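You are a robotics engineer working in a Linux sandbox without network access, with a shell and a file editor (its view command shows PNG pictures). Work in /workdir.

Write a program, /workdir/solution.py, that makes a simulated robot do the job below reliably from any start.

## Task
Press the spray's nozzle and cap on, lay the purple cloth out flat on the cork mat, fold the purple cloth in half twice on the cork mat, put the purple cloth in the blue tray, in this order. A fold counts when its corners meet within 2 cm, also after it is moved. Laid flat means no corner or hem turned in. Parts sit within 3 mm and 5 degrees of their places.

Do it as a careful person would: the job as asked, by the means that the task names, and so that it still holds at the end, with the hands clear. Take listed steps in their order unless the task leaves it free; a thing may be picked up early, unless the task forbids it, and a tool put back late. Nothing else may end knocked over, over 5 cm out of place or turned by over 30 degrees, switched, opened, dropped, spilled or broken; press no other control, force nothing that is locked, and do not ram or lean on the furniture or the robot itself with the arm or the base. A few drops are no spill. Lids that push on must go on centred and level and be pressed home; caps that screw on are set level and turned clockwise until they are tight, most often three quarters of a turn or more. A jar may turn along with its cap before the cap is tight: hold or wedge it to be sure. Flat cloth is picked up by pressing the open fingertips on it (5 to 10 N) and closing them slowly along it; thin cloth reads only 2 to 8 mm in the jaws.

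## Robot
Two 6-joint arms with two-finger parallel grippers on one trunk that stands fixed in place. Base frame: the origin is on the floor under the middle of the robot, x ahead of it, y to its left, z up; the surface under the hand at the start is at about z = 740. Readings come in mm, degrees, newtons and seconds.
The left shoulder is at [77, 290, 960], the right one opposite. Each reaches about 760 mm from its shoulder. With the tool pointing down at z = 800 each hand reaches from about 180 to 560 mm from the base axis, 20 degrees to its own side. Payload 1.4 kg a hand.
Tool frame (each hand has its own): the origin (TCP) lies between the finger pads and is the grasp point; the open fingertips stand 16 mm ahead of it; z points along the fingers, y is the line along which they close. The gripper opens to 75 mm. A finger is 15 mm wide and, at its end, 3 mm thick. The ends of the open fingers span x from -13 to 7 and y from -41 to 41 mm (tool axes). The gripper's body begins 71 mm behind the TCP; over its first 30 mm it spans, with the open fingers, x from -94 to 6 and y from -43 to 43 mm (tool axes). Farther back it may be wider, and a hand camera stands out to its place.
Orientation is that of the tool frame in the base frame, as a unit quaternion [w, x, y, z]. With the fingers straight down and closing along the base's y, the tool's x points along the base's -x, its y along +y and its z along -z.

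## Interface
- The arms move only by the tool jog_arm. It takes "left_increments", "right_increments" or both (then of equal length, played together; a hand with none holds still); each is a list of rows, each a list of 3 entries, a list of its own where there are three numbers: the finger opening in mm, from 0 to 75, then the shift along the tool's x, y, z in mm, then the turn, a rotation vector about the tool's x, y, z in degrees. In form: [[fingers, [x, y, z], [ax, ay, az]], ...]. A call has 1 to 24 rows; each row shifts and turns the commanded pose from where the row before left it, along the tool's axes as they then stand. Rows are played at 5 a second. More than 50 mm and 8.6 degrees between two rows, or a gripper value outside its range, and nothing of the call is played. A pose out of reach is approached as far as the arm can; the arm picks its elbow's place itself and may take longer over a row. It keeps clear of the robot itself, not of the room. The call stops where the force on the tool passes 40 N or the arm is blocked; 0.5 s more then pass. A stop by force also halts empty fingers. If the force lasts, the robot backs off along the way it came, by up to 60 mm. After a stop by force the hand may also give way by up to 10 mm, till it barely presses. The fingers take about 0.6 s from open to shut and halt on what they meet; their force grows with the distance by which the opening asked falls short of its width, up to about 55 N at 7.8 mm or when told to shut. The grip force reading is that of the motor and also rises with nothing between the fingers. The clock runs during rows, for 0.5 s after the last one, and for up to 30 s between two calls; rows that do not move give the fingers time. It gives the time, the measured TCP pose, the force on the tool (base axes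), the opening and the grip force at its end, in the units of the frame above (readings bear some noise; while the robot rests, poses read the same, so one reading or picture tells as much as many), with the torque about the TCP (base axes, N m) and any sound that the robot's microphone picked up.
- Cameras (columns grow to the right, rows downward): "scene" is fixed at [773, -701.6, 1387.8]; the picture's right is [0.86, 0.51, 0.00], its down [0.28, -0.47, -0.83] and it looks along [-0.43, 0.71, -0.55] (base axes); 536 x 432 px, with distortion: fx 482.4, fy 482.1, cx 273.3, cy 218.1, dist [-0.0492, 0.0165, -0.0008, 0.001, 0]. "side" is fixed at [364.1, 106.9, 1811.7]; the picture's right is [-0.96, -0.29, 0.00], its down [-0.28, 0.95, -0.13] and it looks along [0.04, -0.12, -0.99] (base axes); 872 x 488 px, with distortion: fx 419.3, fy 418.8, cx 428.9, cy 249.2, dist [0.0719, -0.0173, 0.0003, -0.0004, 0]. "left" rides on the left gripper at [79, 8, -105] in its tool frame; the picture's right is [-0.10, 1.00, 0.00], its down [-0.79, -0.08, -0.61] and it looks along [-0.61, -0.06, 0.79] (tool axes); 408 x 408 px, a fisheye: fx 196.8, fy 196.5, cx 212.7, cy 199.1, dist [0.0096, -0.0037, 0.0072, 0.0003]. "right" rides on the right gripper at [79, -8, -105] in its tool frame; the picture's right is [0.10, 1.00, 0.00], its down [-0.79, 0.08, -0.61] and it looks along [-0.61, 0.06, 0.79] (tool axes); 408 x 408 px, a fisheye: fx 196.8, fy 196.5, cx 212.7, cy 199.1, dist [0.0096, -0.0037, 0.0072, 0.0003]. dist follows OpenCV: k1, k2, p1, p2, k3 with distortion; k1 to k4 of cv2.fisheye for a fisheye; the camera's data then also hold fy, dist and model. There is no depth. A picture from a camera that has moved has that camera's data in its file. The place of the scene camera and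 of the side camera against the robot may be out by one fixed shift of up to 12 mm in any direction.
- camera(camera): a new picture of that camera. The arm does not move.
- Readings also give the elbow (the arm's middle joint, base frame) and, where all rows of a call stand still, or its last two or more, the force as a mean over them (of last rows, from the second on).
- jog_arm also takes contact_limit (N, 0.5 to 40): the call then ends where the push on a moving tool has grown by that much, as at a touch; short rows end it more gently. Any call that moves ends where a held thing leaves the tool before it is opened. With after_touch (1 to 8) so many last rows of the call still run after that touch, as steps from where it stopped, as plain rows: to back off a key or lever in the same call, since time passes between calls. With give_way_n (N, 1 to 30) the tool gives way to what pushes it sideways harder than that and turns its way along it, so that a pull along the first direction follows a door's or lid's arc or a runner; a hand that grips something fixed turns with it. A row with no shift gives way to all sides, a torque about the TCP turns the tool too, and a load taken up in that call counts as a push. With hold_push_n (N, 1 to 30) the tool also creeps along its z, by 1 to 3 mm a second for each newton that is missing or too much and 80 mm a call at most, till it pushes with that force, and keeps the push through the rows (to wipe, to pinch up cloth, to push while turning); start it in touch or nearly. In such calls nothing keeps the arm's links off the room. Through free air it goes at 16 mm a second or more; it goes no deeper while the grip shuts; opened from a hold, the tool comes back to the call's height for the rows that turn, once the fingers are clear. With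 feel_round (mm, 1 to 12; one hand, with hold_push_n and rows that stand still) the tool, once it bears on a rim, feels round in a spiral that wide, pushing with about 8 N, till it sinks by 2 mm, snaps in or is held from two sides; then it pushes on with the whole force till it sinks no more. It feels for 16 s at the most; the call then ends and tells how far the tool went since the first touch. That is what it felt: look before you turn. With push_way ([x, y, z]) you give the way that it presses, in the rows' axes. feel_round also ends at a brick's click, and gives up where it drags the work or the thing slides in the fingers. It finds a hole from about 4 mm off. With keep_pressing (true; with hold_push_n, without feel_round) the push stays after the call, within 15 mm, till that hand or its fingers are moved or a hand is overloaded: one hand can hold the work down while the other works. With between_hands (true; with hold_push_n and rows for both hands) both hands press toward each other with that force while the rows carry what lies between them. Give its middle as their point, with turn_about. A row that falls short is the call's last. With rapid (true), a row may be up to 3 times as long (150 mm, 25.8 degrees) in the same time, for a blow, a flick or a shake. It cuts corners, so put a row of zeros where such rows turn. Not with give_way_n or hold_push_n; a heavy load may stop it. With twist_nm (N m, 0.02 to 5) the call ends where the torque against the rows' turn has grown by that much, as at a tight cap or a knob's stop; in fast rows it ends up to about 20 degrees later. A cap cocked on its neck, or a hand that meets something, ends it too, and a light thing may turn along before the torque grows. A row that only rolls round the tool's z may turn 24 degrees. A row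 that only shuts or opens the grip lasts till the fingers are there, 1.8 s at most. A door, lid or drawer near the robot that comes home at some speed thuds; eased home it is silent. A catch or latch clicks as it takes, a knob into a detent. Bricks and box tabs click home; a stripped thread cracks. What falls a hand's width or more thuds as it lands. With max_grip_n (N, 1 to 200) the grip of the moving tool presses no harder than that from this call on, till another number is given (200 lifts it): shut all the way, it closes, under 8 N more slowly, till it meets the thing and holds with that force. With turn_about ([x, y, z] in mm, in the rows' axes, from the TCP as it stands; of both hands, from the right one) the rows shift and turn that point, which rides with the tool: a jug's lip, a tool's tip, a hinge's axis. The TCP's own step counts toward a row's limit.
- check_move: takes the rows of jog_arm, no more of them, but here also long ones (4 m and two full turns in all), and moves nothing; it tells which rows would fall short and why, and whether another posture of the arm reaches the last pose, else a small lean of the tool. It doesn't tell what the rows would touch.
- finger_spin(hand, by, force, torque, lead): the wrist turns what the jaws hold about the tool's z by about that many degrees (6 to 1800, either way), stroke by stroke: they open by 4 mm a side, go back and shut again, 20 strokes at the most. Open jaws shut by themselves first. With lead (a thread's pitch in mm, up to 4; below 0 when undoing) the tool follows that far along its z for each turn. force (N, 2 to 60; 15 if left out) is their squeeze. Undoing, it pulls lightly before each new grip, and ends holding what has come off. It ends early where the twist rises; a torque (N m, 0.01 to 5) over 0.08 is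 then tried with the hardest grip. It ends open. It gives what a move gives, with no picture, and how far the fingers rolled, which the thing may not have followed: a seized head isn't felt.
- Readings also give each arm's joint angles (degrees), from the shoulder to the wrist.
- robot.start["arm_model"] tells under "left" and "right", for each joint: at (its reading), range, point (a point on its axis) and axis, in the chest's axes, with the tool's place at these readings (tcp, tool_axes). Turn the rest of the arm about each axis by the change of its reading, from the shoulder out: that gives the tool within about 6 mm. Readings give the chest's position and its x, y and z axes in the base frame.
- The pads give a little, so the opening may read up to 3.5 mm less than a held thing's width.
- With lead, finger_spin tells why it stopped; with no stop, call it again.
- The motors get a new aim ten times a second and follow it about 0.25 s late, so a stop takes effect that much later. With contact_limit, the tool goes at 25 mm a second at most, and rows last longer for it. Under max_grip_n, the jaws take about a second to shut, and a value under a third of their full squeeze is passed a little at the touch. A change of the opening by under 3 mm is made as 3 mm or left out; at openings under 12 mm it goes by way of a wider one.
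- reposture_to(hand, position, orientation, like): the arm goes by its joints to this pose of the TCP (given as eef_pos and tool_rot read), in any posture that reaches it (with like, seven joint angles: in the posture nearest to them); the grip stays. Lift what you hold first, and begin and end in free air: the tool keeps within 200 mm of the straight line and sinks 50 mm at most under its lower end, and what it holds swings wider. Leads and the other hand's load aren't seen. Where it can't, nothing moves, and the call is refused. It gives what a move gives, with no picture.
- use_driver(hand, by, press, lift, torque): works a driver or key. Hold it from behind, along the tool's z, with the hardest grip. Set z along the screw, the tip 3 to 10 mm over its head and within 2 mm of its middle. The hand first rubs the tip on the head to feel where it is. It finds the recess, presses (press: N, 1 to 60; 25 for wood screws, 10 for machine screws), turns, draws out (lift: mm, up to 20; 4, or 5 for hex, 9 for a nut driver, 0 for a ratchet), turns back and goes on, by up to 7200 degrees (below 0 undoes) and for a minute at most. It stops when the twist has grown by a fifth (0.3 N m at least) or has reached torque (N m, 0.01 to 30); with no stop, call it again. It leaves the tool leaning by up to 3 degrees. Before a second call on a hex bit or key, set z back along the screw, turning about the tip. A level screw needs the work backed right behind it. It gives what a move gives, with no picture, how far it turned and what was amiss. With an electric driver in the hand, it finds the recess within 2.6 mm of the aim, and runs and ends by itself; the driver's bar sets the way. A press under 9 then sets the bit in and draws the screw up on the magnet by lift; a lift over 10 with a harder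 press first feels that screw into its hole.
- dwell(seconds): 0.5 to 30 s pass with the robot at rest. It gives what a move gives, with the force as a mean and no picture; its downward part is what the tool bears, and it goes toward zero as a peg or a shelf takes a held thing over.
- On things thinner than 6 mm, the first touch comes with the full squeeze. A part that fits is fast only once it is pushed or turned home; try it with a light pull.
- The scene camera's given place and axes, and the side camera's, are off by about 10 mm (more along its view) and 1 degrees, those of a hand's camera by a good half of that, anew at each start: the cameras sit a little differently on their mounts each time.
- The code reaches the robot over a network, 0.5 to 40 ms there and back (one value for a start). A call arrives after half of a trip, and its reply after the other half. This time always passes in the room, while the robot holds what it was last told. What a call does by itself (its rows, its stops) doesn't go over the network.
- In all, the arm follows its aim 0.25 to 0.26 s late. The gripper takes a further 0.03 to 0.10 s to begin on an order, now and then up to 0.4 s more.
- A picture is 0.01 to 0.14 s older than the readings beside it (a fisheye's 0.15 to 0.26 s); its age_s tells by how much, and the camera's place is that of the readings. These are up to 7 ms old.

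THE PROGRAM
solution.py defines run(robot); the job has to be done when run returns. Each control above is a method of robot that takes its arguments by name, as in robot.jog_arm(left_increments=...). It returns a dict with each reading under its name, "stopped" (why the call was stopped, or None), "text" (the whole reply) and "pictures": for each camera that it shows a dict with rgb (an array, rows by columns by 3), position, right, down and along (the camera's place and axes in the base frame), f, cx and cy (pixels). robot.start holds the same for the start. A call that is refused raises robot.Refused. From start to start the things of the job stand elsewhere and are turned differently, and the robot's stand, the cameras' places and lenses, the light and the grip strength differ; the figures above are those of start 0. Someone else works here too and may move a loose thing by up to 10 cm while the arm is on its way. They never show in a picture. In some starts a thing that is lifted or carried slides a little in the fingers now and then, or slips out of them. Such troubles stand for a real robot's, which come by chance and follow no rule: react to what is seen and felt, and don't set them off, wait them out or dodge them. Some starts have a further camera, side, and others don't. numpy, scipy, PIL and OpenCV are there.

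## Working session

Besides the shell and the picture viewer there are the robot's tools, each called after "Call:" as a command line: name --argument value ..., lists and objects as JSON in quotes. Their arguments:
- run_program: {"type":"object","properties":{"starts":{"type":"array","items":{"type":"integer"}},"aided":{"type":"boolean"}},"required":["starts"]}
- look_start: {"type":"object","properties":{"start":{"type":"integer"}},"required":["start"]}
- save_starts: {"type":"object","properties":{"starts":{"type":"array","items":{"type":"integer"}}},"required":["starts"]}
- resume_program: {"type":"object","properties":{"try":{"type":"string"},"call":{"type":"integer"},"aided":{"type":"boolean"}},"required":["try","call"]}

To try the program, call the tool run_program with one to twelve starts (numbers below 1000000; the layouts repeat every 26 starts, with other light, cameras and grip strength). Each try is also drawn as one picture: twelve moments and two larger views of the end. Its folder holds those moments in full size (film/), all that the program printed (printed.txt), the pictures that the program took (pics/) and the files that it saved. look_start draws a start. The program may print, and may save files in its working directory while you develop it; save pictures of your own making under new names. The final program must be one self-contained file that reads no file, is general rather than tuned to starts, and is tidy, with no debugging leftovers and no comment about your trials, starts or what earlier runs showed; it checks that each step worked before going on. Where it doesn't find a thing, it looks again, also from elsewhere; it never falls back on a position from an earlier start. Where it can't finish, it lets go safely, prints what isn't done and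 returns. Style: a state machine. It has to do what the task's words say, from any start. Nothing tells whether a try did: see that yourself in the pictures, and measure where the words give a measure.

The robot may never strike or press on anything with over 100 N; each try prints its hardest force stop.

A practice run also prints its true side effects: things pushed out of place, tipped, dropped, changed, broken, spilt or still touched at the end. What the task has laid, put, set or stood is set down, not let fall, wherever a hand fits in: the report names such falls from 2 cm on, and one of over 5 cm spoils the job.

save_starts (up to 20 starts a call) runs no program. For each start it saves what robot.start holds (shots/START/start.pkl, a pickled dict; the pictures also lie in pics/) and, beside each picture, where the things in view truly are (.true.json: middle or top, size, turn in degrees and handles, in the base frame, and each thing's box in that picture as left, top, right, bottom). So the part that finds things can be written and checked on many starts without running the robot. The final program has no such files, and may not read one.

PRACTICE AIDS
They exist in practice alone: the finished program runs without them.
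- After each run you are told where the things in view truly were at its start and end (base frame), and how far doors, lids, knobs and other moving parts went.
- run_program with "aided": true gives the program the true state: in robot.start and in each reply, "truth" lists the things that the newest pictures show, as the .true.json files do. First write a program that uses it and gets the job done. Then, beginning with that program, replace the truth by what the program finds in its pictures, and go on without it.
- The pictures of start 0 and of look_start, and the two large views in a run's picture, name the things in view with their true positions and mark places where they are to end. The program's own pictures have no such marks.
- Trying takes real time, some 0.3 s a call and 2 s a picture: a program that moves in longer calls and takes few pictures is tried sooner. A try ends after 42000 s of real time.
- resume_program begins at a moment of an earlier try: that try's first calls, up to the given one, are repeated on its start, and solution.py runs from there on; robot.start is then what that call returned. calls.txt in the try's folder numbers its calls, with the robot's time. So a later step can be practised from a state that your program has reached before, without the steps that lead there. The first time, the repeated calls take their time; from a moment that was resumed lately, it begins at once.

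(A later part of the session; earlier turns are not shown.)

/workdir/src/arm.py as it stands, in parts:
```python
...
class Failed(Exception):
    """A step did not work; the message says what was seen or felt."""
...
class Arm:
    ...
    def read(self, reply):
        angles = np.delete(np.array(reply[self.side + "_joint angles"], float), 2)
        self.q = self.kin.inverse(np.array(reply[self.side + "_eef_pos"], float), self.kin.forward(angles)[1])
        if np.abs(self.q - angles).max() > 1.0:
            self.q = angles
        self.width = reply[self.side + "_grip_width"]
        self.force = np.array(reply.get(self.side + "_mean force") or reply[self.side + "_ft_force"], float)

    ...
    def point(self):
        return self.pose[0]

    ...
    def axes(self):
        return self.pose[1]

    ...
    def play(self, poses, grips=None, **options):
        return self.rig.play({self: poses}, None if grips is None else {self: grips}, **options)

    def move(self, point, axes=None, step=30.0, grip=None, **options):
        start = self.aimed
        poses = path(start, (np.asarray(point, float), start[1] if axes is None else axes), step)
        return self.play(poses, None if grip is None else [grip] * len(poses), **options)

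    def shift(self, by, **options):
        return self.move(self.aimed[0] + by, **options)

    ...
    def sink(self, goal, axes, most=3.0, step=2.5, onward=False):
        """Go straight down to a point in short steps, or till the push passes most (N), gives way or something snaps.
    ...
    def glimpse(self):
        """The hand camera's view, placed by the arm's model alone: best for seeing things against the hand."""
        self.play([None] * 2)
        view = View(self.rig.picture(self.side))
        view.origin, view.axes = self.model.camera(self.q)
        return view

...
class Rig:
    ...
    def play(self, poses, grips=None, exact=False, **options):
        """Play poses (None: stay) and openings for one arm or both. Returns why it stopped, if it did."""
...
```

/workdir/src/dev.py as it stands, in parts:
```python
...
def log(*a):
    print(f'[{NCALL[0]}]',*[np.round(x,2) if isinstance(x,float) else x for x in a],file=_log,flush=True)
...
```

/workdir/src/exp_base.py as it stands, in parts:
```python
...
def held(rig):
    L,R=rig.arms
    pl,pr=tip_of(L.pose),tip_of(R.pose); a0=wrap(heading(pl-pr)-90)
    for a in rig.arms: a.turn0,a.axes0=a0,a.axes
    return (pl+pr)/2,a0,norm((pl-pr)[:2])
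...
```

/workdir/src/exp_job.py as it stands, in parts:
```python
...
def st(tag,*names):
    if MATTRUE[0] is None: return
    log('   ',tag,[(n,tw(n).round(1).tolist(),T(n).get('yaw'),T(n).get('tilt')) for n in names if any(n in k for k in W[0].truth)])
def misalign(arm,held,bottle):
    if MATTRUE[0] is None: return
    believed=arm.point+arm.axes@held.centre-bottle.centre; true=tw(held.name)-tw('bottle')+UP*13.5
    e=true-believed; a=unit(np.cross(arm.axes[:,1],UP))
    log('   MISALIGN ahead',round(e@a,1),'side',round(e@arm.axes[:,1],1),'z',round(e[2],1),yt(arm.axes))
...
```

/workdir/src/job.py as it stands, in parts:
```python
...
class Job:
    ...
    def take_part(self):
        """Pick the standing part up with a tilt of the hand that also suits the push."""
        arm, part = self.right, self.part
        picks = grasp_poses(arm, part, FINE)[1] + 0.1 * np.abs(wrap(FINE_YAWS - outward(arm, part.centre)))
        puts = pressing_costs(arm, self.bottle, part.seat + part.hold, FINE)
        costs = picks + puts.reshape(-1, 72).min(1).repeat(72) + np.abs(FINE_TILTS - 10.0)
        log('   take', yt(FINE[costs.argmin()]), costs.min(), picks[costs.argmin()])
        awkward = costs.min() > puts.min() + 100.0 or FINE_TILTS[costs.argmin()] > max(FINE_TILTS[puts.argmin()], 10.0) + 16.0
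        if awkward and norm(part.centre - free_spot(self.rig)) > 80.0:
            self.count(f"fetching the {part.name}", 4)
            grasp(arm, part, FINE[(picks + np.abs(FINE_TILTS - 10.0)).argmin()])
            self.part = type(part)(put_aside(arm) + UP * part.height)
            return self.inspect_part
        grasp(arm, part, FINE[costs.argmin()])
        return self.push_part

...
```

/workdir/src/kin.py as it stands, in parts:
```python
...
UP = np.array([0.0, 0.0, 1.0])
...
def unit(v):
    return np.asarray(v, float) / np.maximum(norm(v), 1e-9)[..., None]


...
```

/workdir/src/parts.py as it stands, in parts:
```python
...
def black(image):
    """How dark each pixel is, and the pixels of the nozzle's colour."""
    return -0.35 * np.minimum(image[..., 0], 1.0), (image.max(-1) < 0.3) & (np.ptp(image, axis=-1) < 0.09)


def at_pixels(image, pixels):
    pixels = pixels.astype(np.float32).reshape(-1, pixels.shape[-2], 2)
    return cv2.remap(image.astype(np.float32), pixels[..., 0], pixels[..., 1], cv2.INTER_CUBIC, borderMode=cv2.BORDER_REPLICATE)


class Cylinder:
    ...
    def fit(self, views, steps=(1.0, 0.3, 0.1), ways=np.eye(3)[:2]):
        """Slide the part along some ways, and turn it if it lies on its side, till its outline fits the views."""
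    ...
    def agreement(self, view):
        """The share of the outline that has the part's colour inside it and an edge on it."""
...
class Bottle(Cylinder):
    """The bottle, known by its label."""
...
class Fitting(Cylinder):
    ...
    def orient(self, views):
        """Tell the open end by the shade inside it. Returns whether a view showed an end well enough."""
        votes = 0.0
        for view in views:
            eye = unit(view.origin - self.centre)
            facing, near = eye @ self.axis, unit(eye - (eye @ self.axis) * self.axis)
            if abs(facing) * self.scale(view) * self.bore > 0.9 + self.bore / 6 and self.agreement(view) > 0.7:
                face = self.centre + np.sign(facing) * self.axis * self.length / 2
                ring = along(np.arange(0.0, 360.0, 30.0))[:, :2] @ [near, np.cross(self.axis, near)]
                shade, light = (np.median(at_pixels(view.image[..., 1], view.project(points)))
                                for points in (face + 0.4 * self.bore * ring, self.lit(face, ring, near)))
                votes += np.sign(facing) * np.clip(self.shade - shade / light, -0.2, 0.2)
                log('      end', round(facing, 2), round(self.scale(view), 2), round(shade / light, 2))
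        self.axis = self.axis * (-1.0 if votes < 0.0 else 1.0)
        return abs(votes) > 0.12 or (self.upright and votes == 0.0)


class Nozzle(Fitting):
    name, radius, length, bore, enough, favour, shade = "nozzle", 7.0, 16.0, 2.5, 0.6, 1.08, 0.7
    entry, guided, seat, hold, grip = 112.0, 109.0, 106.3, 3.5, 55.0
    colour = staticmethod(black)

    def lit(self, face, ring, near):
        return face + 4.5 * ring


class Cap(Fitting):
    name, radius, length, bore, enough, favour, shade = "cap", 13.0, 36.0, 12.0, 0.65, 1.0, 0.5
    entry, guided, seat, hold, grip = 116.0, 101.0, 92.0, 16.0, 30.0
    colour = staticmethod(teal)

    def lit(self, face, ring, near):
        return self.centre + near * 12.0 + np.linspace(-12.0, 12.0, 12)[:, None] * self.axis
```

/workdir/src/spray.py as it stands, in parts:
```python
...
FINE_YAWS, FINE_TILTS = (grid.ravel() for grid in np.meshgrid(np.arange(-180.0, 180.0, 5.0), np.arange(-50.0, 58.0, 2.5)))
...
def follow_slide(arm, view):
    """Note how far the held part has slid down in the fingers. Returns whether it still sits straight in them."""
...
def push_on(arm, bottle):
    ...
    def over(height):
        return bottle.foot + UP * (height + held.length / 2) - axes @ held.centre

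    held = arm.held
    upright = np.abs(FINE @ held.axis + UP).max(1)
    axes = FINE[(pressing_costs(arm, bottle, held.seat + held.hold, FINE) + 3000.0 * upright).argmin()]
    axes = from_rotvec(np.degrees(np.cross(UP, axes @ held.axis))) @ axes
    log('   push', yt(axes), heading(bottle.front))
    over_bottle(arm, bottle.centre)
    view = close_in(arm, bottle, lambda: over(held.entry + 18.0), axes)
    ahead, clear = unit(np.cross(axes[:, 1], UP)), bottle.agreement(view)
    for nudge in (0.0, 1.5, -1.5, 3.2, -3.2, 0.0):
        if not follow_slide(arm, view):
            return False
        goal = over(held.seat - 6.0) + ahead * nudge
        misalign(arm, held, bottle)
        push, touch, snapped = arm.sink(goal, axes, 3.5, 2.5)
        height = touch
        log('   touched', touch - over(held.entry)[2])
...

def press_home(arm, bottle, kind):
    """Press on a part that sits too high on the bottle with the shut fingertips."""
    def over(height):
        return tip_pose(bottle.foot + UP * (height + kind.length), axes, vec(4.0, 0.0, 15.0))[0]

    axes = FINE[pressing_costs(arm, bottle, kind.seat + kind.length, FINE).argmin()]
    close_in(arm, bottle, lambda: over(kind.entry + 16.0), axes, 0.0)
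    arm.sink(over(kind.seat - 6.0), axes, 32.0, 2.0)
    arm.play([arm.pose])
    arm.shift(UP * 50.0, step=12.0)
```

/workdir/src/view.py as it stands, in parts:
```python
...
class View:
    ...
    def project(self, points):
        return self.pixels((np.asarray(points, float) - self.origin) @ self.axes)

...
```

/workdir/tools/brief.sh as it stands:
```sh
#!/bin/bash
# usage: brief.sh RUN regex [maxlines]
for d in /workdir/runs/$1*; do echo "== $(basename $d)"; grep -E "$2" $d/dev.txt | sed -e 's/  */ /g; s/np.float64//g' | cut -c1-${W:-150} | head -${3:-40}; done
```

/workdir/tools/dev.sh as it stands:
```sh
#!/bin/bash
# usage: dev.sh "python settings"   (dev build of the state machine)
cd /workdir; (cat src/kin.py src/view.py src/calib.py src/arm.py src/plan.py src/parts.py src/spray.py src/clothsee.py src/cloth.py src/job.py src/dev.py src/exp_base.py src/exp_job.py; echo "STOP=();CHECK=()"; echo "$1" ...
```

View /workdir/view/a.png

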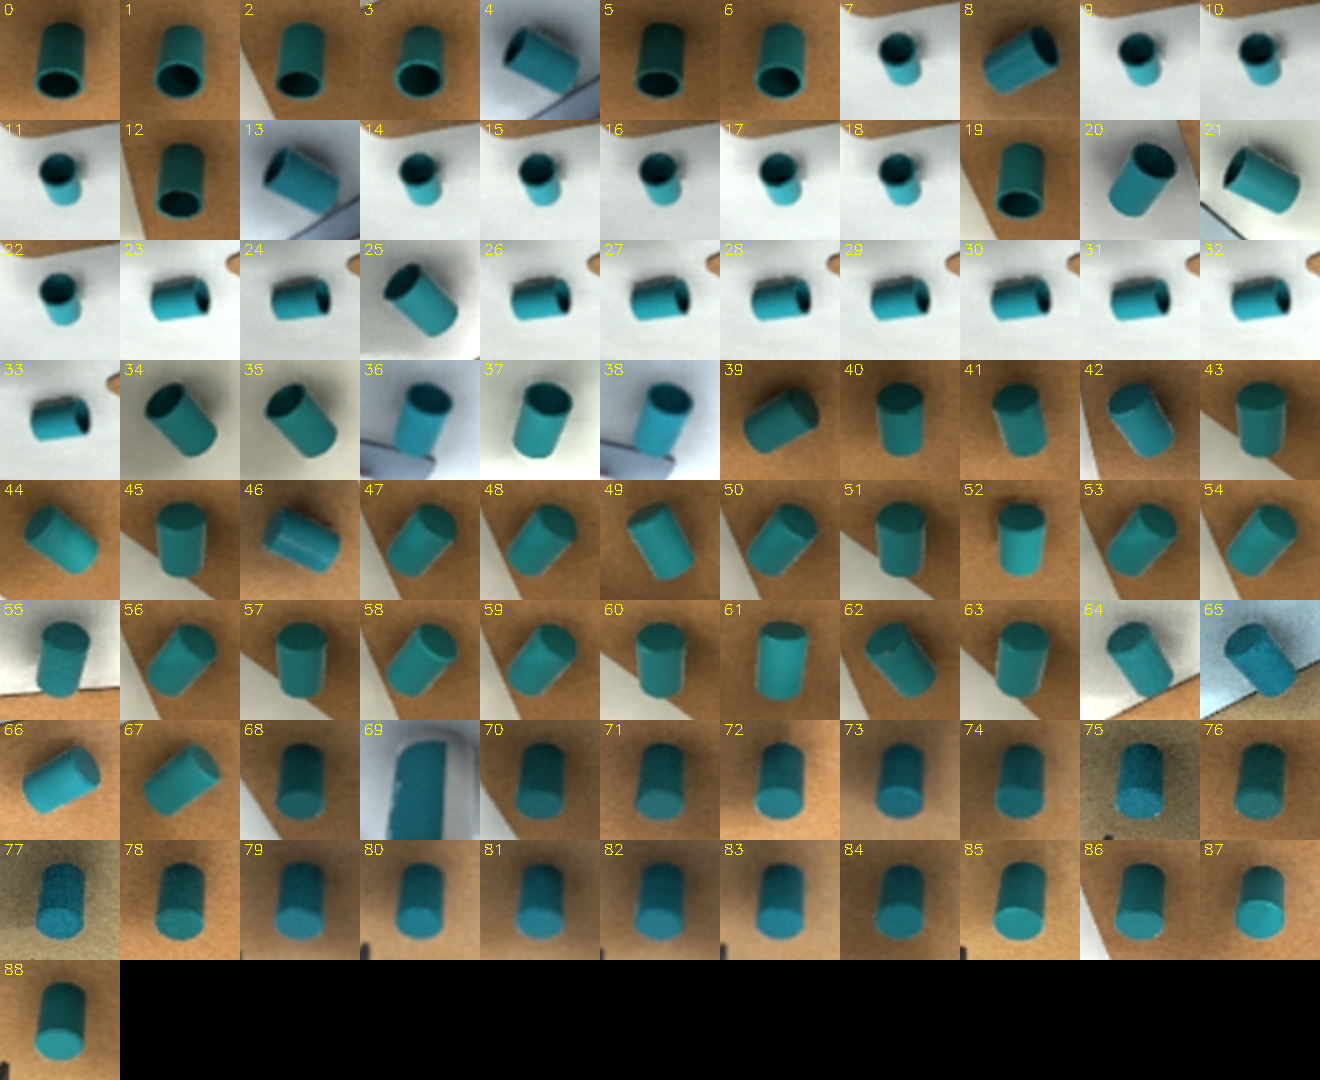

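```bash
cd /workdir && W=150 tools/brief.sh 024_start22 "take|push|touch|MISALIGN|FAILED|sink .*[1-9][0-9]*\.[0-9] \[" 75 | tail -60; W=120 tools/brief.sh 02[34] "MISALIGN|touched|pushed [-0-9]" 14 | grep -v "^==" | paste - - - | awk '{$1="";print}' | cut -c1-150 | head -50
```

```text
[101] sink 9.8 [ 0.5 0.6 16. ] [-0.5 -1.1 10.6] False
[101] touched 4.29
[102] sink 12.2 [ 1. 1.5 15.8] [-1.5 -0.8 13. ] False
[103] sink 15.6 [ 0.9 0.7 16. ] [-0.9 -0.7 16.4] False
[103] pushed 0.0 15.64 0.06 10.05 False
[103] pushed [('nozzle', [428.6, -351.3, 861.0], -110.0, 1), ('bottle', [428.6, -353.3, 797.0], 12.0, 0)]
[112] MISALIGN ahead 2.4 side 0.7 z -2.4 (64, 23)
[118] sink 9.3 [ 1.1 0.2 16.1] [-0.1 -1.6 9.8] False
[118] touched 4.38
[119] sink 9.4 [ 0.9 0.4 15.3] [-1.5 -0.6 9.9] False
[120] sink 13.3 [ 1.2 0.2 15.8] [-0.1 -1. 13.8] False
[121] sink 16.3 [ 1.5 0.2 15.9] [-0.2 -1.5 16.8] False
[121] pushed 1.5 16.33 -0.15 9.93 False
[121] pushed [('nozzle', [429.6, -351.3, 861.0], -109.0, 1), ('bottle', [428.6, -353.3, 797.0], 12.0, 0)]
[128] MISALIGN ahead 1.9 side 0.2 z -2.1 (64, 23)
[135] sink 10.9 [ 1. 0.5 15.8] [ 0.1 -0.6 11.5] False
[135] touched 4.14
[136] sink 12.9 [ 1.2 2. 15.9] [-0.3 -0.5 13.4] False
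[137] sink 13.3 [ 0.9 0.2 15.5] [-1.7 0.1 13.9] False
[138] sink 15.3 [ 0.9 0.4 15.6] [-1. -0.1 15.9] False
[138] pushed -1.5 15.34 -0.25 9.59 False
[138] pushed [('nozzle', [428.6, -352.3, 861.0], -109.0, 1), ('bottle', [428.6, -353.3, 797.0], 12.0, 0)]
[146] MISALIGN ahead 2.8 side -0.1 z -2.3 (65, 24)
[152] sink 8.4 [ 1.2 0.5 15.7] [ 0. -1. 9.] False
[152] touched 3.95
[153] sink 9.2 [ 1.2 0.4 15.4] [-1.4 -0.1 9.9] False
[154] sink 14.0 [ 1.6 0.3 15.8] [-0.6 -0.9 14.7] False
[154] pushed 3.2 14.02 0.17 9.82 False
[154] pushed [('nozzle', [430.6, -349.3, 861.0], -108.0, 1), ('bottle', [428.6, -353.3, 797.0], 12.0, 0)]
[163] MISALIGN ahead 1.9 side -0.0 z -1.8 (65, 23)
[169] sink 3.7 [-1.2 0.5 14.3] [-0.6 0.4 4.2] False
[169] touched 2.58
[170] sink 6.1 [-1. -0.2 13.8] [-2.4 0.5 6.6] False
[171] sink 8.0 [-2.6 0.5 13.2] [-2.4 0.5 8.4] False
[172] sink 10.6 [-2.1 0.8 13. ] [-3.1 0.4 11.1] False
[173] sink 12.9 [-1.6 0. 12.4] [-3.1 0.8 13.3] False
[174] sink 16.8 [-1.7 0.5 11.8] [-1.1 0.2 17.3] False
[174] pushed -3.2 16.82 -2.52 5.76 False
[174] pushed [('nozzle', [424.6, -354.4, 857.0], -109.0, 2), ('bottle', [423.6, -354.4, 797.0], 12.0, 0)]
[182] MISALIGN ahead 6.3 side -0.0 z -16.8 (65, 23)
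[190] sink 10.3 [ 2.7 -0.3 9.8] [ 0.3 -1.7 9.6] False
[190] touched -1.94
[191] sink 12.0 [ 2.8 -0.3 9.5] [-2. -1.3 11.3] False
[192] sink 15.2 [ 2.3 -0.2 10. ] [ 0.1 -1.4 14.5] False
[192] pushed 0.0 15.16 0.24 4.0 False
[192] pushed [('nozzle', [434.6, -349.3, 857.0], -108.0, 2), ('bottle', [434.6, -349.3, 797.0], 13.0, 0)]
[215] sink 4.6 [ 0.3 -0.2 8.8] [ 0.7 0.6 10.9] False
[217] FAILED the part did not go on the bottle
[249] STATE take_part
[249] take (45, 10) 3.16 2.35
[271] FAILED the fingers missed the nozzle
[298] FAILED the nozzle is not where it was seen
[327] STATE take_part
[327] take (49, 10) 6.15 5.35
[349] FAILED the fingers missed the nozzle
[386] FAILED the nozzle is not where it was seen
[422] FAILED the nozzle's open end is not to be seen
[458] FAILED the nozzle's open end is not to be seen
[487] FAILED the nozzle is not where it was seen
[523] FAILED the nozzle is not where it was seen
 MISALIGN ahead -1.3 side -0.1 z 0.4 (-4, 10) [242] touched -0.87 [249] pushed 0.0 17.08 -4.98 -0.15 True
 MISALIGN ahead -0.6 side 0.9 z 1.0 (14, 10) [426] touched -23.11 [428] pushed 0.0 14.5 -0.83 0.06 True
 MISALIGN ahead 1.0 side -0.8 z 0.7 (-14, 10) [102] touched -0.33 [110] pushed 0.0 17.01 -5.29 0.07 True
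 MISALIGN ahead 0.1 side 1.0 z 0.1 (4, 10) [106] touched -0.97 [113] pushed 0.0 14.69 -4.55 0.17 True
 MISALIGN ahead 1.7 side -0.4 z -2.2 (19, 38) [112] touched 3.58 [121] pushed 0.0 17.54 -5.83 3.45 True
 MISALIGN ahead 1.9 side 0.1 z -1.8 (19, 37) [343] touched -18.68 [348] pushed 0.0 14.08 -0.24 5.09 False
 MISALIGN ahead 0.8 side 0.6 z -1.3 (20, 37) [367] touched -5.51 [373] pushed 1.5 14.04 -1.0 17.49 False
 MISALIGN ahead 2.3 side 0.5 z -2.2 (19, 37) [397] touched -18.8 [406] pushed -1.5 19.54 -2.11 3.09 True
 MISALIGN ahead 1.3 side 0.4 z -1.0 (9, 28) [106] touched 0.85 [113] pushed 0.0 15.58 -5.27 1.28 True
 MISALIGN ahead 1.3 side 0.6 z -1.8 (-10, 28) [240] touched -21.53 [243] pushed 0.0 14.82 0.82 3.28 False
 MISALIGN ahead 0.1 side 0.7 z -1.0 (-10, 28) [270] touched -20.09 [274] pushed 1.5 17.58 -0.12 3.79 False
 MISALIGN ahead -0.1 side 0.3 z -1.2 (-10, 28) [301] touched -21.51 [306] pushed -1.5 17.95 -1.16 1.33 True
 MISALIGN ahead -1.0 side 0.1 z 0.9 (19, 19) [104] touched -0.42 [109] pushed 0.0 15.66 -0.41 4.87 False
 MISALIGN ahead -1.4 side 0.6 z 2.8 (19, 20) [125] touched -2.72 [131] pushed 1.5 15.73 -5.37 -2.38 True
 MISALIGN ahead 0.6 side 0.2 z -0.8 (9, 19) [254] touched -23.34 [257] pushed 0.0 10.94 -1.54 -0.89 True
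 MISALIGN ahead 0.8 side -0.8 z 0.6 (-15, 10) [102] touched -1.18 [108] pushed 0.0 16.38 -3.67 0.84 True
 MISALIGN ahead 0.0 side 0.2 z 2.3 (0, 10) [329] touched -24.77 [332] pushed 0.0 12.13 -0.86 -1.63 True
 MISALIGN ahead 0.2 side 0.2 z 0.5 (9, 10) [105] touched -0.97 [111] pushed 0.0 13.59 -4.03 0.7 True
 MISALIGN ahead 2.4 side -0.5 z -2.6 (64, 23) [101] touched 4.29 [103] pushed 0.0 15.64 0.06 10.05 False
 MISALIGN ahead 2.4 side 0.7 z -2.4 (64, 23) [118] touched 4.38 [121] pushed 1.5 16.33 -0.15 9.93 False
 MISALIGN ahead 1.9 side 0.2 z -2.1 (64, 23) [135] touched 4.14 [138] pushed -1.5 15.34 -0.25 9.59 False
 MISALIGN ahead 2.8 side -0.1 z -2.3 (65, 24) [152] touched 3.95 [154] pushed 3.2 14.02 0.17 9.82 False
 MISALIGN ahead 1.9 side -0.0 z -1.8 (65, 23) [169] touched 2.58 [102] MISALIGN ahead 1.3 side -0.3 z -2.4 (19, 37)
 touched 3.87 [118] pushed 0.0 14.28 -0.5 9.07 False [129] MISALIGN ahead 0.3 side 0.1 z -1.5 (19, 37)
 touched 2.62 [144] pushed 1.5 16.01 -2.34 5.99 False [151] MISALIGN ahead 9.1 side 1.6 z -14.4 (19, 37)
 touched -1.23 [165] pushed -1.5 15.93 -0.79 3.68 False [172] MISALIGN ahead 11.3 side 2.8 z -17.2 (19, 37)
 touched -1.53 [187] pushed 3.2 16.04 0.04 4.21 False [192] MISALIGN ahead 10.1 side 1.9 z -21.9 (19, 37)
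 touched 1.38
```

```bash
cd /workdir && python3 - <<'E'
import re
p='src/parts.py'; s=open(p).read()
s=s.replace("(image.max(-1) < 0.3) & (np.ptp(image, axis=-1) < 0.09)","(image.max(-1) < 0.42) & (np.ptp(image, axis=-1) < 0.12)")
s=s.replace('''                shade, light = (np.median(at_pixels(view.image[..., 1], view.project(points)))
                                for points in (face + 0.4 * self.bore * ring, self.lit(face, ring, near)))
                votes += np.sign(facing) * np.clip(self.shade - shade / light, -0.2, 0.2)''','''                shade, light = (np.median(at_pixels(view.image[..., 1], view.project(face + radius * ring)))
                                for radius in (0.4 * self.bore, self.rim))
                votes += np.sign(facing) * np.clip(0.7 - shade / light, -0.2, 0.2)''')
s=s.replace('"""Tell the open end by the shade inside it.','"""Tell the open end by the shade inside its rim.')
s=s.replace('''name, radius, length, bore, enough, favour, shade = "nozzle", 7.0, 16.0, 2.5, 0.6, 1.08, 0.7''','''name, radius, length, bore, rim, enough, favour = "nozzle", 7.0, 16.0, 2.5, 4.5, 0.6, 1.08''')
s=s.replace('''name, radius, length, bore, enough, favour, shade = "cap", 13.0, 36.0, 12.0, 0.65, 1.0, 0.5''','''name, radius, length, bore, rim, enough, favour = "cap", 13.0, 36.0, 12.0, 11.6, 0.65, 1.0''')
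s=s.replace('''

    def lit(self, face, ring, near):
        return face + 4.5 * ring
''','\n').replace('''

    def lit(self, face, ring, near):
        return self.centre + near * 12.0 + np.linspace(-12.0, 12.0, 12)[:, None] * self.axis
''','\n')
open(p,'w').write(s)
p='src/spray.py'; s=open(p).read()
a=s.index("    ahead, clear = unit(np.cross(axes[:, 1], UP)), bottle.agreement(view)"); b=s.index("def press_home")
s=s[:a]+'''    ahead, clear, way = unit(np.cross(axes[:, 1], UP)), bottle.agreement(view), 0.0
    for nudge in (0.0, 2.0, 3.5, -1.8, -3.5, 1.0):
        if not follow_slide(arm, view):
            return False
        goal = over(held.seat - 6.0) + ahead * nudge * way
        misalign(arm, held, bottle)
        _, touch, snapped = arm.sink(goal, axes, 3.5, 2.5)
        log('   touched', touch - over(held.entry)[2])
        # A touch that comes early means that the bottle is nearer to the camera than it seemed.
        way = way or np.sign(over(held.entry + 1.5)[2] - touch)
        if not snapped:
            push, height, snapped = arm.sink(goal, axes, 18.0, 2.0, onward=True)
        if not snapped and push > 14.0 and height < max(touch - 1.5, over(held.guided)[2]):
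            push, height, snapped = arm.sink(goal, axes, 29.0, 2.0, onward=True)
        log('   pushed', nudge * way, arm.force[2], arm.point[2] - touch, arm.point[2] - over(held.seat)[2], snapped)
        st('pushed', held.name, 'bottle')
        if snapped:
            return True
        arm.play([arm.pose])
        arm.shift(UP * 16.0, step=6.0)
        if Bottle(bottle.centre + UP * 6.0).fit([arm.glimpse()], (2.5, 0.8), [UP]).centre[2] > bottle.centre[2] + 7.0:
            log('   hangs')
            arm.sink(goal, axes, 30.0, 2.0)
            return True
        arm.move(over(held.entry + 24.0), axes, step=8.0)
        arm.sink(over(held.entry + 16.0), axes, 4.0, 3.0)
        view = arm.glimpse()
        if bottle.fit([view], (1.0, 0.3, 0.1)).agreement(view) < 0.5 * clear:
            raise Failed("the bottle has moved")
    return False


'''+s[b:]
open(p,'w').write(s)
p='src/job.py'; s=open(p).read()
s=s.replace("max(FINE_TILTS[puts.argmin()], 10.0) + 16.0","max(FINE_TILTS[puts.argmin()], 10.0) + 6.0")
open(p,'w').write(s)
E
sed -n '/^class Nozzle/,$p' src/parts.py; tools/dev.sh "CHECK=('push_part',)"; nproc
```

```text
class Nozzle(Fitting):
    name, radius, length, bore, rim, enough, favour = "nozzle", 7.0, 16.0, 2.5, 4.5, 0.6, 1.08
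    entry, guided, seat, hold, grip = 112.0, 109.0, 106.3, 3.5, 55.0
    colour = staticmethod(black)


class Cap(Fitting):
    name, radius, length, bore, rim, enough, favour = "cap", 13.0, 36.0, 12.0, 11.6, 0.65, 1.0
    entry, guided, seat, hold, grip = 116.0, 101.0, 92.0, 16.0, 30.0
    colour = staticmethod(teal)
2
```

Call:
run_program --starts '[2,7,22,14,8,10]' --aided true

```text
start 2: the program ran to its end; ended at 598 s after 558 calls; force stops 0; side effects: none; picture: runs/025_start2/film.png
truly, at the start (base frame, mm): screen spray bottle middle [296.0, -282.0, 797.0], turned -51.0 degrees; black spray nozzle middle [410.0, -270.0, 748.0], turned 41.0 degrees; teal spray cap middle [606.0, -227.0, 753.0], turned -101.0 degrees; purple cloth middle [356.0, 263.0, 757.0], its own corners [[438.0, 274.0, 742.0], [401.0, 203.0, 741.0], [280.0, 263.0, 741.0], [301.0, 387.0, 741.0]], 32% lying open; cork mat top [388.0, -20.0, 743.0], turned -90.0 degrees; blue tray top [583.0, 310.0, 744.0], turned -90.0 degrees; new display middle [341.0, -406.0, 755.0], turned -90.0 degrees; cracked display middle [408.0, -557.0, 775.0], turned -90.0 degrees; blue keypad cover middle [408.0, -583.0, 777.0], turned -90.0 degrees; small parts board middle [413.0, -406.0, 746.0], turned -90.0 degrees; blue tray middle [583.0, 310.0, 755.0], turned -90.0 degrees; red scrap tray middle [413.0, -751.0, 752.0], turned -90.0 degrees; keypad cellphone leaflet middle [647.0, -583.0, 873.0], turned -90.0 degrees
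truly, at the end (base frame, mm): screen spray bottle middle [296.0, -281.0, 797.0], turned -51.0 degrees; black spray nozzle middle [296.0, -281.0, 854.0], turned 70.0 degrees; teal spray cap middle [274.0, -140.0, 756.0], turned 115.0 degrees; purple cloth middle [356.0, 263.0, 757.0], its own corners [[438.0, 274.0, 742.0], [401.0, 203.0, 741.0], [280.0, 263.0, 741.0], [301.0, 387.0, 741.0]], 32% lying open; cork mat top [388.0, -20.0, 743.0], turned -90.0 degrees; blue tray top [583.0, 310.0, 744.0], turned -90.0 degrees; new display middle [341.0, -406.0, 755.0], turned -90.0 degrees; small parts board middle [413.0, -406.0, 746.0], turned -90.0 degrees; blue tray middle [583.0, 310.0, 755.0], turned -90.0 degrees; cracked display middle [408.0, -557.0, 775.0], turned -90.0 degrees; blue keypad cover middle [408.0, -583.0, 777.0], turned -90.0 degrees
EXC "{name} did not work in {most} goes")
<run_path>.GiveUp: standing the cap up did not work in 8 goes

start 7: the program ran to its end; ended at 378 s after 340 calls; force stops 0; side effects: none; picture: runs/025_start7/film.png
truly, at the start (base frame, mm): screen spray bottle middle [505.0, -296.0, 797.0], turned -22.0 degrees; black spray nozzle middle [681.0, -186.0, 748.0], turned -71.0 degrees; teal spray cap middle [388.0, -263.0, 753.0], turned 121.0 degrees; purple cloth middle [397.0, 373.0, 760.0], its own corners [[476.0, 394.0, 754.0], [451.0, 316.0, 742.0], [315.0, 346.0, 741.0], [345.0, 479.0, 743.0]], 28% lying open; cork mat top [438.0, -20.0, 743.0], turned -90.0 degrees; blue tray top [633.0, 310.0, 744.0], turned -90.0 degrees; new display middle [391.0, -406.0, 755.0], turned -90.0 degrees; cracked display middle [458.0, -557.0, 775.0], turned -90.0 degrees; blue keypad cover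 middle [458.0, -583.0, 777.0], turned -90.0 degrees; small parts board middle [463.0, -406.0, 746.0], turned -90.0 degrees; blue tray middle [633.0, 310.0, 755.0], turned -90.0 degrees; red scrap tray middle [463.0, -751.0, 752.0], turned -90.0 degrees
truly, at the end (base frame, mm): screen spray bottle middle [504.0, -296.0, 797.0], turned -22.0 degrees; black spray nozzle middle [504.0, -296.0, 854.0], turned -101.0 degrees; teal spray cap middle [504.0, -296.0, 850.0], turned 89.0 degrees; purple cloth middle [397.0, 373.0, 760.0], its own corners [[476.0, 394.0, 754.0], [451.0, 316.0, 742.0], [315.0, 346.0, 741.0], [345.0, 479.0, 743.0]], 28% lying open; cork mat top [438.0, -20.0, 743.0], turned -90.0 degrees; blue tray top [633.0, 310.0, 744.0], turned -90.0 degrees; small parts board middle [463.0, -406.0, 746.0], turned -90.0 degrees; new display middle [391.0, -406.0, 755.0], turned -90.0 degrees; cracked display middle [458.0, -557.0, 775.0], turned -90.0 degrees; blue keypad cover middle [458.0, -583.0, 777.0], turned -90.0 degrees; blue tray middle [633.0, 310.0, 755.0], turned -90.0 degrees; keypad cellphone leaflet middle [697.0, -583.0, 873.0], turned -90.0 degrees

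start 22: the program ran to its end; ended at 324 s after 291 calls; force stops 0; side effects: none; picture: runs/025_start22/film.png
truly, at the start (base frame, mm): screen spray bottle middle [429.0, -356.0, 797.0], turned 12.0 degrees; black spray nozzle middle [617.0, -339.0, 748.0], turned -179.0 degrees; teal spray cap middle [500.0, -283.0, 753.0], turned -92.0 degrees; purple cloth middle [456.0, 290.0, 759.0], its own corners [[534.0, 313.0, 741.0], [506.0, 236.0, 741.0], [391.0, 260.0, 742.0], [380.0, 394.0, 741.0]], 28% lying open; cork mat top [538.0, -70.0, 743.0], turned -90.0 degrees; blue tray top [733.0, 260.0, 744.0], turned -90.0 degrees; new display middle [491.0, -456.0, 755.0], turned -90.0 degrees; steel display retainer middle [558.0, -607.0, 775.0], turned -90.0 degrees; cracked display middle [558.0, -607.0, 775.0], turned -90.0 degrees; blue keypad cover middle [558.0, -633.0, 777.0], turned -90.0 degrees; small parts board middle [563.0, -456.0, 746.0], turned -90.0 degrees
truly, at the end (base frame, mm): screen spray bottle middle [429.0, -356.0, 797.0], turned 12.0 degrees; black spray nozzle middle [429.0, -356.0, 854.0], turned 151.0 degrees; teal spray cap middle [429.0, -356.0, 850.0], turned 70.0 degrees; purple cloth middle [456.0, 290.0, 759.0], its own corners [[534.0, 313.0, 741.0], [506.0, 236.0, 741.0], [391.0, 260.0, 742.0], [380.0, 394.0, 741.0]], 28% lying open; cork mat top [538.0, -70.0, 743.0], turned -90.0 degrees; blue tray top [733.0, 260.0, 744.0], turned -90.0 degrees; new display middle [491.0, -456.0, 755.0], turned -90.0 degrees; small parts board middle [563.0, -456.0, 746.0], turned -90.0 degrees; steel display retainer middle [558.0, -607.0, 775.0], turned -90.0 degrees; cracked display middle [558.0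, -607.0, 775.0], turned -90.0 degrees; blue keypad cover middle [558.0, -633.0, 777.0], turned -90.0 degrees

start 14: the program ran to its end; ended at 281 s after 253 calls; force stops 0; side effects: none; picture: runs/025_start14/film.png
truly, at the start (base frame, mm): screen spray bottle middle [409.0, -350.0, 797.0], turned 107.0 degrees; black spray nozzle middle [627.0, -317.0, 748.0], turned -90.0 degrees; teal spray cap middle [512.0, -310.0, 753.0], turned -104.0 degrees; purple cloth middle [468.0, 234.0, 758.0], its own corners [[550.0, 239.0, 741.0], [497.0, 161.0, 742.0], [394.0, 242.0, 741.0], [462.0, 338.0, 741.0]], 26% lying open; cork mat top [538.0, -70.0, 743.0], turned -90.0 degrees; blue tray top [733.0, 260.0, 744.0], turned -90.0 degrees; new display middle [491.0, -456.0, 755.0], turned -90.0 degrees; cracked display middle [558.0, -607.0, 775.0], turned -90.0 degrees; small parts board middle [563.0, -456.0, 746.0], turned -90.0 degrees; blue keypad cover middle [558.0, -633.0, 777.0], turned -90.0 degrees
truly, at the end (base frame, mm): screen spray bottle middle [409.0, -350.0, 797.0], turned 107.0 degrees; black spray nozzle middle [409.0, -350.0, 854.0], turned 178.0 degrees; teal spray cap middle [409.0, -350.0, 850.0], turned 26.0 degrees; purple cloth middle [468.0, 234.0, 758.0], its own corners [[550.0, 239.0, 741.0], [497.0, 161.0, 742.0], [394.0, 242.0, 741.0], [462.0, 338.0, 741.0]], 26% lying open; cork mat top [538.0, -70.0, 743.0], turned -90.0 degrees; blue tray top [733.0, 260.0, 744.0], turned -90.0 degrees; new display middle [491.0, -456.0, 755.0], turned -90.0 degrees; small parts board middle [563.0, -456.0, 746.0], turned -90.0 degrees; cracked display middle [558.0, -607.0, 775.0], turned -90.0 degrees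; blue keypad cover middle [558.0, -633.0, 777.0], turned -90.0 degrees

start 8: the program ran to its end; ended at 381 s after 337 calls; force stops 0; side effects: none; picture: runs/025_start8/film.png
truly, at the start (base frame, mm): screen spray bottle middle [421.0, -311.0, 797.0], turned 146.0 degrees; black spray nozzle middle [319.0, -321.0, 748.0], turned -52.0 degrees; teal spray cap middle [642.0, -341.0, 753.0], turned -154.0 degrees; purple cloth middle [400.0, 219.0, 758.0], its own corners [[483.0, 238.0, 741.0], [443.0, 160.0, 741.0], [324.0, 205.0, 741.0], [348.0, 337.0, 741.0]], 30% lying open; cork mat top [438.0, -70.0, 743.0], turned -90.0 degrees; blue tray top [633.0, 260.0, 744.0], turned -90.0 degrees; new display middle [391.0, -456.0, 755.0], turned -90.0 degrees; cracked display middle [458.0, -607.0, 775.0], turned -90.0 degrees; small parts board middle [463.0, -456.0, 746.0], turned -90.0 degrees; blue keypad cover middle [458.0, -633.0, 777.0], turned -90.0 degrees
truly, at the end (base frame, mm): screen spray bottle middle [421.0, -311.0, 797.0], turned 146.0 degrees; black spray nozzle middle [421.0, -311.0, 854.0], turned -77.0 degrees; teal spray cap middle [421.0, -311.0, 850.0], turned 156.0 degrees; purple cloth middle [400.0, 219.0, 758.0], its own corners [[483.0, 238.0, 741.0], [443.0, 160.0, 741.0], [324.0, 205.0, 741.0], [348.0, 337.0, 741.0]], 30% lying open; cork mat top [438.0, -70.0, 743.0], turned -90.0 degrees; blue tray top [633.0, 260.0, 744.0], turned -90.0 degrees; new display middle [391.0, -456.0, 755.0], turned -90.0 degrees; small parts board middle [463.0, -456.0, 746.0], turned -90.0 degrees; cracked display middle [458.0, -607.0, 775.0], turned -90.0 degrees; blue keypad cover middle [458.0, -633.0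, 777.0], turned -90.0 degrees; blue tray middle [633.0, 260.0, 755.0], turned -90.0 degrees

start 10: the program ran to its end; ended at 280 s after 246 calls; force stops 0; side effects: none; picture: runs/025_start10/film.png
truly, at the start (base frame, mm): screen spray bottle middle [462.0, -277.0, 797.0], turned -55.0 degrees; black spray nozzle middle [406.0, -268.0, 748.0], turned -148.0 degrees; teal spray cap middle [629.0, -252.0, 753.0], turned 48.0 degrees; purple cloth middle [473.0, 343.0, 759.0], its own corners [[556.0, 360.0, 741.0], [523.0, 282.0, 742.0], [387.0, 318.0, 741.0], [416.0, 461.0, 741.0]], 31% lying open; cork mat top [538.0, -20.0, 743.0], turned -90.0 degrees; blue tray top [733.0, 310.0, 744.0], turned -90.0 degrees; new display middle [491.0, -406.0, 755.0], turned -90.0 degrees; cracked display middle [558.0, -557.0, 775.0], turned -90.0 degrees; blue keypad cover middle [558.0, -583.0, 777.0], turned -90.0 degrees; small parts board middle [563.0, -406.0, 746.0], turned -90.0 degrees
truly, at the end (base frame, mm): screen spray bottle middle [461.0, -278.0, 797.0], turned -55.0 degrees; black spray nozzle middle [461.0, -278.0, 854.0], turned 102.0 degrees; teal spray cap middle [461.0, -278.0, 850.0], turned 66.0 degrees; purple cloth middle [473.0, 343.0, 759.0], its own corners [[556.0, 360.0, 741.0], [523.0, 282.0, 742.0], [387.0, 318.0, 741.0], [416.0, 461.0, 741.0]], 31% lying open; cork mat top [538.0, -20.0, 743.0], turned -90.0 degrees; blue tray top [733.0, 310.0, 744.0], turned -90.0 degrees; new display middle [491.0, -406.0, 755.0], turned -90.0 degrees; small parts board middle [563.0, -406.0, 746.0], turned -90.0 degrees; cracked display middle [558.0, -557.0, 775.0], turned -90.0 degrees; blue keypad cover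 middle [558.0, -583.0, 777.0], turned -90.0 degrees
```

```bash
cd /workdir; W=150 tools/brief.sh 025_start2/ "STATE (turn|take|push)|turn cap|FAILED|  end |seen|closed|  inspect" 90 | tail -72
```

```text
== calls.pkl
== calls.txt
== ck_98.1.pkl
== dev.txt
== film
== film.png
== pics
== printed.txt
== shots.pkl
== solution.pygrep: /workdir/runs/025_start2/calls.pkl/dev.txt: Not a directory
grep: /workdir/runs/025_start2/calls.txt/dev.txt: Not a directory
grep: /workdir/runs/025_start2/ck_98.1.pkl/dev.txt: Not a directory
grep: /workdir/runs/025_start2/dev.txt/dev.txt: Not a directory
grep: /workdir/runs/025_start2/film/dev.txt: No such file or directory
grep: /workdir/runs/025_start2/film.png/dev.txt: Not a directory
grep: /workdir/runs/025_start2/pics/dev.txt: No such file or directory
grep: /workdir/runs/025_start2/printed.txt/dev.txt: Not a directory
grep: /workdir/runs/025_start2/shots.pkl/dev.txt: Not a directory
grep: /workdir/runs/025_start2/solution.py/dev.txt: Not a directory
```

```bash
cd /workdir && W=110 tools/brief.sh 025 "MISALIGN|pushed [-0-9]|FAILED|hangs|END" 14
```

```text
== 025_start10
[98] MISALIGN ahead -0.6 side 0.9 z 0.7 (10, 2)
[114] pushed 0.0 17.76 -6.82 -2.64 True
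[216] MISALIGN ahead 1.8 side -0.5 z 0.3 (4, 10)
[238] pushed 0.0 16.61 -3.37 -2.24 True
[246] END {'finding the mat': 1, 'putting the nozzle on': 1, 'putting the cap on': 1, 'standing the cap up': 1
== 025_start14
[95] MISALIGN ahead -0.1 side 0.7 z -0.3 (-90, 20)
[110] pushed 0.0 15.36 -6.92 -1.68 True
[222] MISALIGN ahead -0.2 side -0.8 z 0.4 (-39, 10)
[245] pushed 0.0 18.14 -3.12 -2.32 True
[253] END {'finding the mat': 1, 'putting the nozzle on': 1, 'putting the cap on': 1, 'standing the cap up': 1
== 025_start2
[98] MISALIGN ahead 0.3 side 0.9 z -0.1 (4, 10)
[114] pushed 0.0 14.14 -6.15 -1.14 True
[442] FAILED the cap slipped out of the fingers
[541] FAILED the fingers did not come down round the cap
== 025_start22
[139] MISALIGN ahead 0.7 side 0.1 z 0.5 (-10, 10)
[155] pushed 0.0 17.95 -7.22 -2.43 True
[260] MISALIGN ahead 0.6 side 0.1 z 0.9 (-5, 10)
[283] pushed 0.0 17.98 -3.23 -2.68 True
[291] END {'finding the mat': 1, 'putting the nozzle on': 1, 'fetching the nozzle': 1, 'putting the cap on': 1
== 025_start7
[141] MISALIGN ahead 0.1 side -0.7 z 0.1 (0, 10)
[158] pushed 0.0 19.11 -7.99 -3.62 True
[311] MISALIGN ahead 0.9 side -0.6 z -0.3 (9, 10)
[332] pushed 0.0 15.29 -2.98 -2.35 True
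[340] END {'finding the mat': 1, 'putting the nozzle on': 1, 'fetching the nozzle': 1, 'putting the cap on': 1
== 025_start8
[100] MISALIGN ahead -0.1 side 0.1 z -1.1 (-19, 10)
[114] pushed 0.0 14.96 -6.75 -0.98 True
[162] FAILED the fingers missed the cap
[203] FAILED the fingers missed the cap
[308] MISALIGN ahead 0.7 side 0.5 z -0.1 (-30, 10)
[329] pushed 0.0 13.18 -2.97 -1.78 True
[337] END {'finding the mat': 1, 'putting the nozzle on': 1, 'putting the cap on': 3, 'standing the cap up': 2
```

```bash
cd /workdir && grep -E "turn cap|FAILED|  end |seen|closed|  inspect" runs/025_start2/dev.txt | sed -e 's/  */ /g' | cut -c1-120 | tail -62; grep -E "turn cap|FAILED|  end |seen|closed|  inspect|grasp" runs/025_start8/dev.txt | sed -e 's/  */ /g' | cut -c1-120 | sed -n 6,30p
```

```text
[63] inspect [ 419.4 -258.8 748. ] [ 0. 0. -1.] [1.0, 1.0]
[63] seen [('nozzle', [419.3, -258.5, 748.0], 41.0, 0)]
[63] end -0.69 0.9 1.05
[63] end -0.69 0.9 0.97
[86] closed 12.5 0.8 [ 2.4 -0. 11.4]
[122] end [('nozzle', [305.4, -270.5, 854.0], 70.0, 1), ('bottle', [305.4, -270.5, 797.0], -51.0, 0)]
[138] inspect [ 615.8 -215.1 753. ] [0.2 1. 0. ] [0.98, 1.0]
[138] seen [('cap', [614.9, -213.9, 753.0], -101.0, 90)]
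[138] end -0.61 0.89 0.54
[138] turn cap (-105, -5) (19, -5) 414.64 14.5 [0.9 0.4 0. ]
[163] closed 25.2 0.91 [ 1.6 -0. 6.4]
[186] inspect [ 395.4 -159.5 756. ] [0.9 0.3 0. ] [1.0, 1.0]
[186] seen [('cap', [394.4, -159.7, 756.0], 109.0, 90)]
[186] end -0.6 0.89 1.0
[186] end -0.44 0.89 0.99
[186] turn cap (20, 45) (29, -45) 21.2 4.0 [ 0. -0. -1.]
[209] closed 24.9 0.83 [ 1.3 -0. 7.9]
[228] inspect [ 240.7 -143.7 756. ] [0.9 0.5 0. ] [1.0, 0.99]
[228] seen [('cap', [240.3, -144.0, 756.0], 120.0, 90)]
[231] inspect [ 240.7 -143.7 756. ] [0.9 0.5 0. ] [1.0, 0.99, 0.97]
[231] seen [('cap', [240.3, -144.0, 756.0], 120.0, 90)]
[231] end -0.28 0.91 0.96
[231] turn cap (29, -20) (25, -20) 402.65 0.4 [0.9 0.4 0. ]
[255] closed 24.9 0.99 [ 3.6 0. 10.6]
[278] inspect [ 396.5 -158.4 756. ] [0.9 0.4 0. ] [1.0, 1.0]
[278] seen [('cap', [395.4, -158.7, 756.0], 114.0, 90)]
[278] end -0.57 0.88 0.97
[278] end -0.48 0.88 1.03
[278] turn cap (25, 48) (29, -42) 12.9 3.9 [ 0. -0. -1.]
[301] closed 24.9 1.0 [0.8 0. 8.1]
[319] inspect [ 243.4 -142.9 756. ] [0.9 0.5 0. ] [1.0, 0.96]
[319] seen [('cap', [243.3, -143.0, 756.0], 119.0, 90)]
[322] inspect [ 243.3 -142.9 756. ] [0.9 0.5 0. ] [0.99, 0.96, 0.95]
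[322] seen [('cap', [243.3, -143.0, 756.0], 119.0, 90)]
[322] end -0.29 0.91 0.88
[322] turn cap (29, -18) (25, -18) 403.65 2.0 [0.9 0.4 0. ]
[346] closed 24.9 0.85 [ 1.1 -0. 9.4]
[370] inspect [ 395.4 -159. 756. ] [0.9 0.4 0. ] [1.0, 1.0]
[370] seen [('cap', [394.4, -158.7, 756.0], 114.0, 90)]
[370] end -0.57 0.89 0.94
[370] end -0.47 0.89 0.97
[370] turn cap (25, 48) (29, -42) 30.0 7.5 [ 0. -0. -1.]
[393] closed 24.6 0.95 [2.7 0. 8. ]
[410] inspect [ 241.7 -143.2 756. ] [0.9 0.5 0. ] [0.99, 1.0]
[410] seen [('cap', [241.3, -144.0, 756.0], 120.0, 90)]
[413] inspect [ 241.7 -143.2 756. ] [0.9 0.5 0. ] [0.99, 1.0, 0.91]
[413] seen [('cap', [241.3, -144.0, 756.0], 120.0, 90)]
[413] end -0.29 0.91 0.86
[413] turn cap (29, -18) (20, -18) 404.05 1.6 [0.9 0.3 0. ]
[438] closed 24.9 0.86 [3.6 0. 9. ]
[442] FAILED the cap slipped out of the fingers
[460] inspect [ 283.1 -129.5 756. ] [0.9 0.4 0. ] [0.92, 0.74]
[460] seen [('cap', [282.2, -129.7, 756.0], 115.0, 90)]
[460] end -0.41 0.91 0.84
[460] end -0.46 0.89 0.83
[460] turn cap (29, 30) (-80, -48) 273.47 55.83 [-0.1 -0.2 -1. ]
[541] FAILED the fingers did not come down round the cap
[558] inspect [ 283.2 -129.3 756. ] [0.9 0.4 0. ] [0.85, 0.73]
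[558] seen [('cap', [282.2, -129.7, 756.0], 115.0, 90)]
[558] end -0.4 0.89 0.82
[558] end -0.48 0.89 0.88
[66] seen [('nozzle', [318.4, -310.8, 748.0], -52.0, 0)]
[66] end -0.75 0.9 0.72
[66] end -0.75 0.9 0.77
[66] end -0.86 0.9 0.89
[85] grasp [ 317.9 -311.2 747.9] 1.0 [ 0.9 -0. -0.1]
[88] closed 12.7 0.83 [ 3.7 0. 10.8]
[122] end [('nozzle', [420.5, -302.0, 854.0], -77.0, 0), ('bottle', [420.5, -302.0, 797.0], 146.0, 0)]
[138] inspect [ 641.2 -336.8 753. ] [0.9 0.4 0. ] [0.93, 1.0]
[138] seen [('cap', [641.2, -334.5, 753.0], -154.0, 90)]
[138] end -0.32 0.87 0.61
[138] end -0.83 0.7 0.39
[138] turn cap (-65, 48) (115, 7) 499.91 91.38 [ 0.9 0.4 -0. ]
[159] grasp [ 640. -339.2 754.9] 0.73 [ 0.8 -0.1 -0.1]
[162] FAILED the fingers missed the cap
[179] inspect [ 642.4 -338.4 753. ] [0.9 0.4 0. ] [0.93, 0.99]
[179] seen [('cap', [642.2, -336.5, 753.0], -64.0, 90)]
[179] end -0.33 0.89 0.6
[179] end -0.87 0.7 0.43
[179] turn cap (-65, 48) (115, 7) 510.48 94.99 [ 0.9 0.4 -0. ]
[200] grasp [ 640.9 -340.1 754.3] 0.7 [-0.9 -0. -1.6]
[203] FAILED the fingers missed the cap
[220] inspect [ 590.5 -363.5 758. ] [ 0. 0. -1.] [1.0, 1.0]
[220] seen [('cap', [589.9, -361.9, 758.0], -148.0, 0)]
[220] end -0.69 0.89 0.92
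[220] end -0.62 0.89 0.84
```

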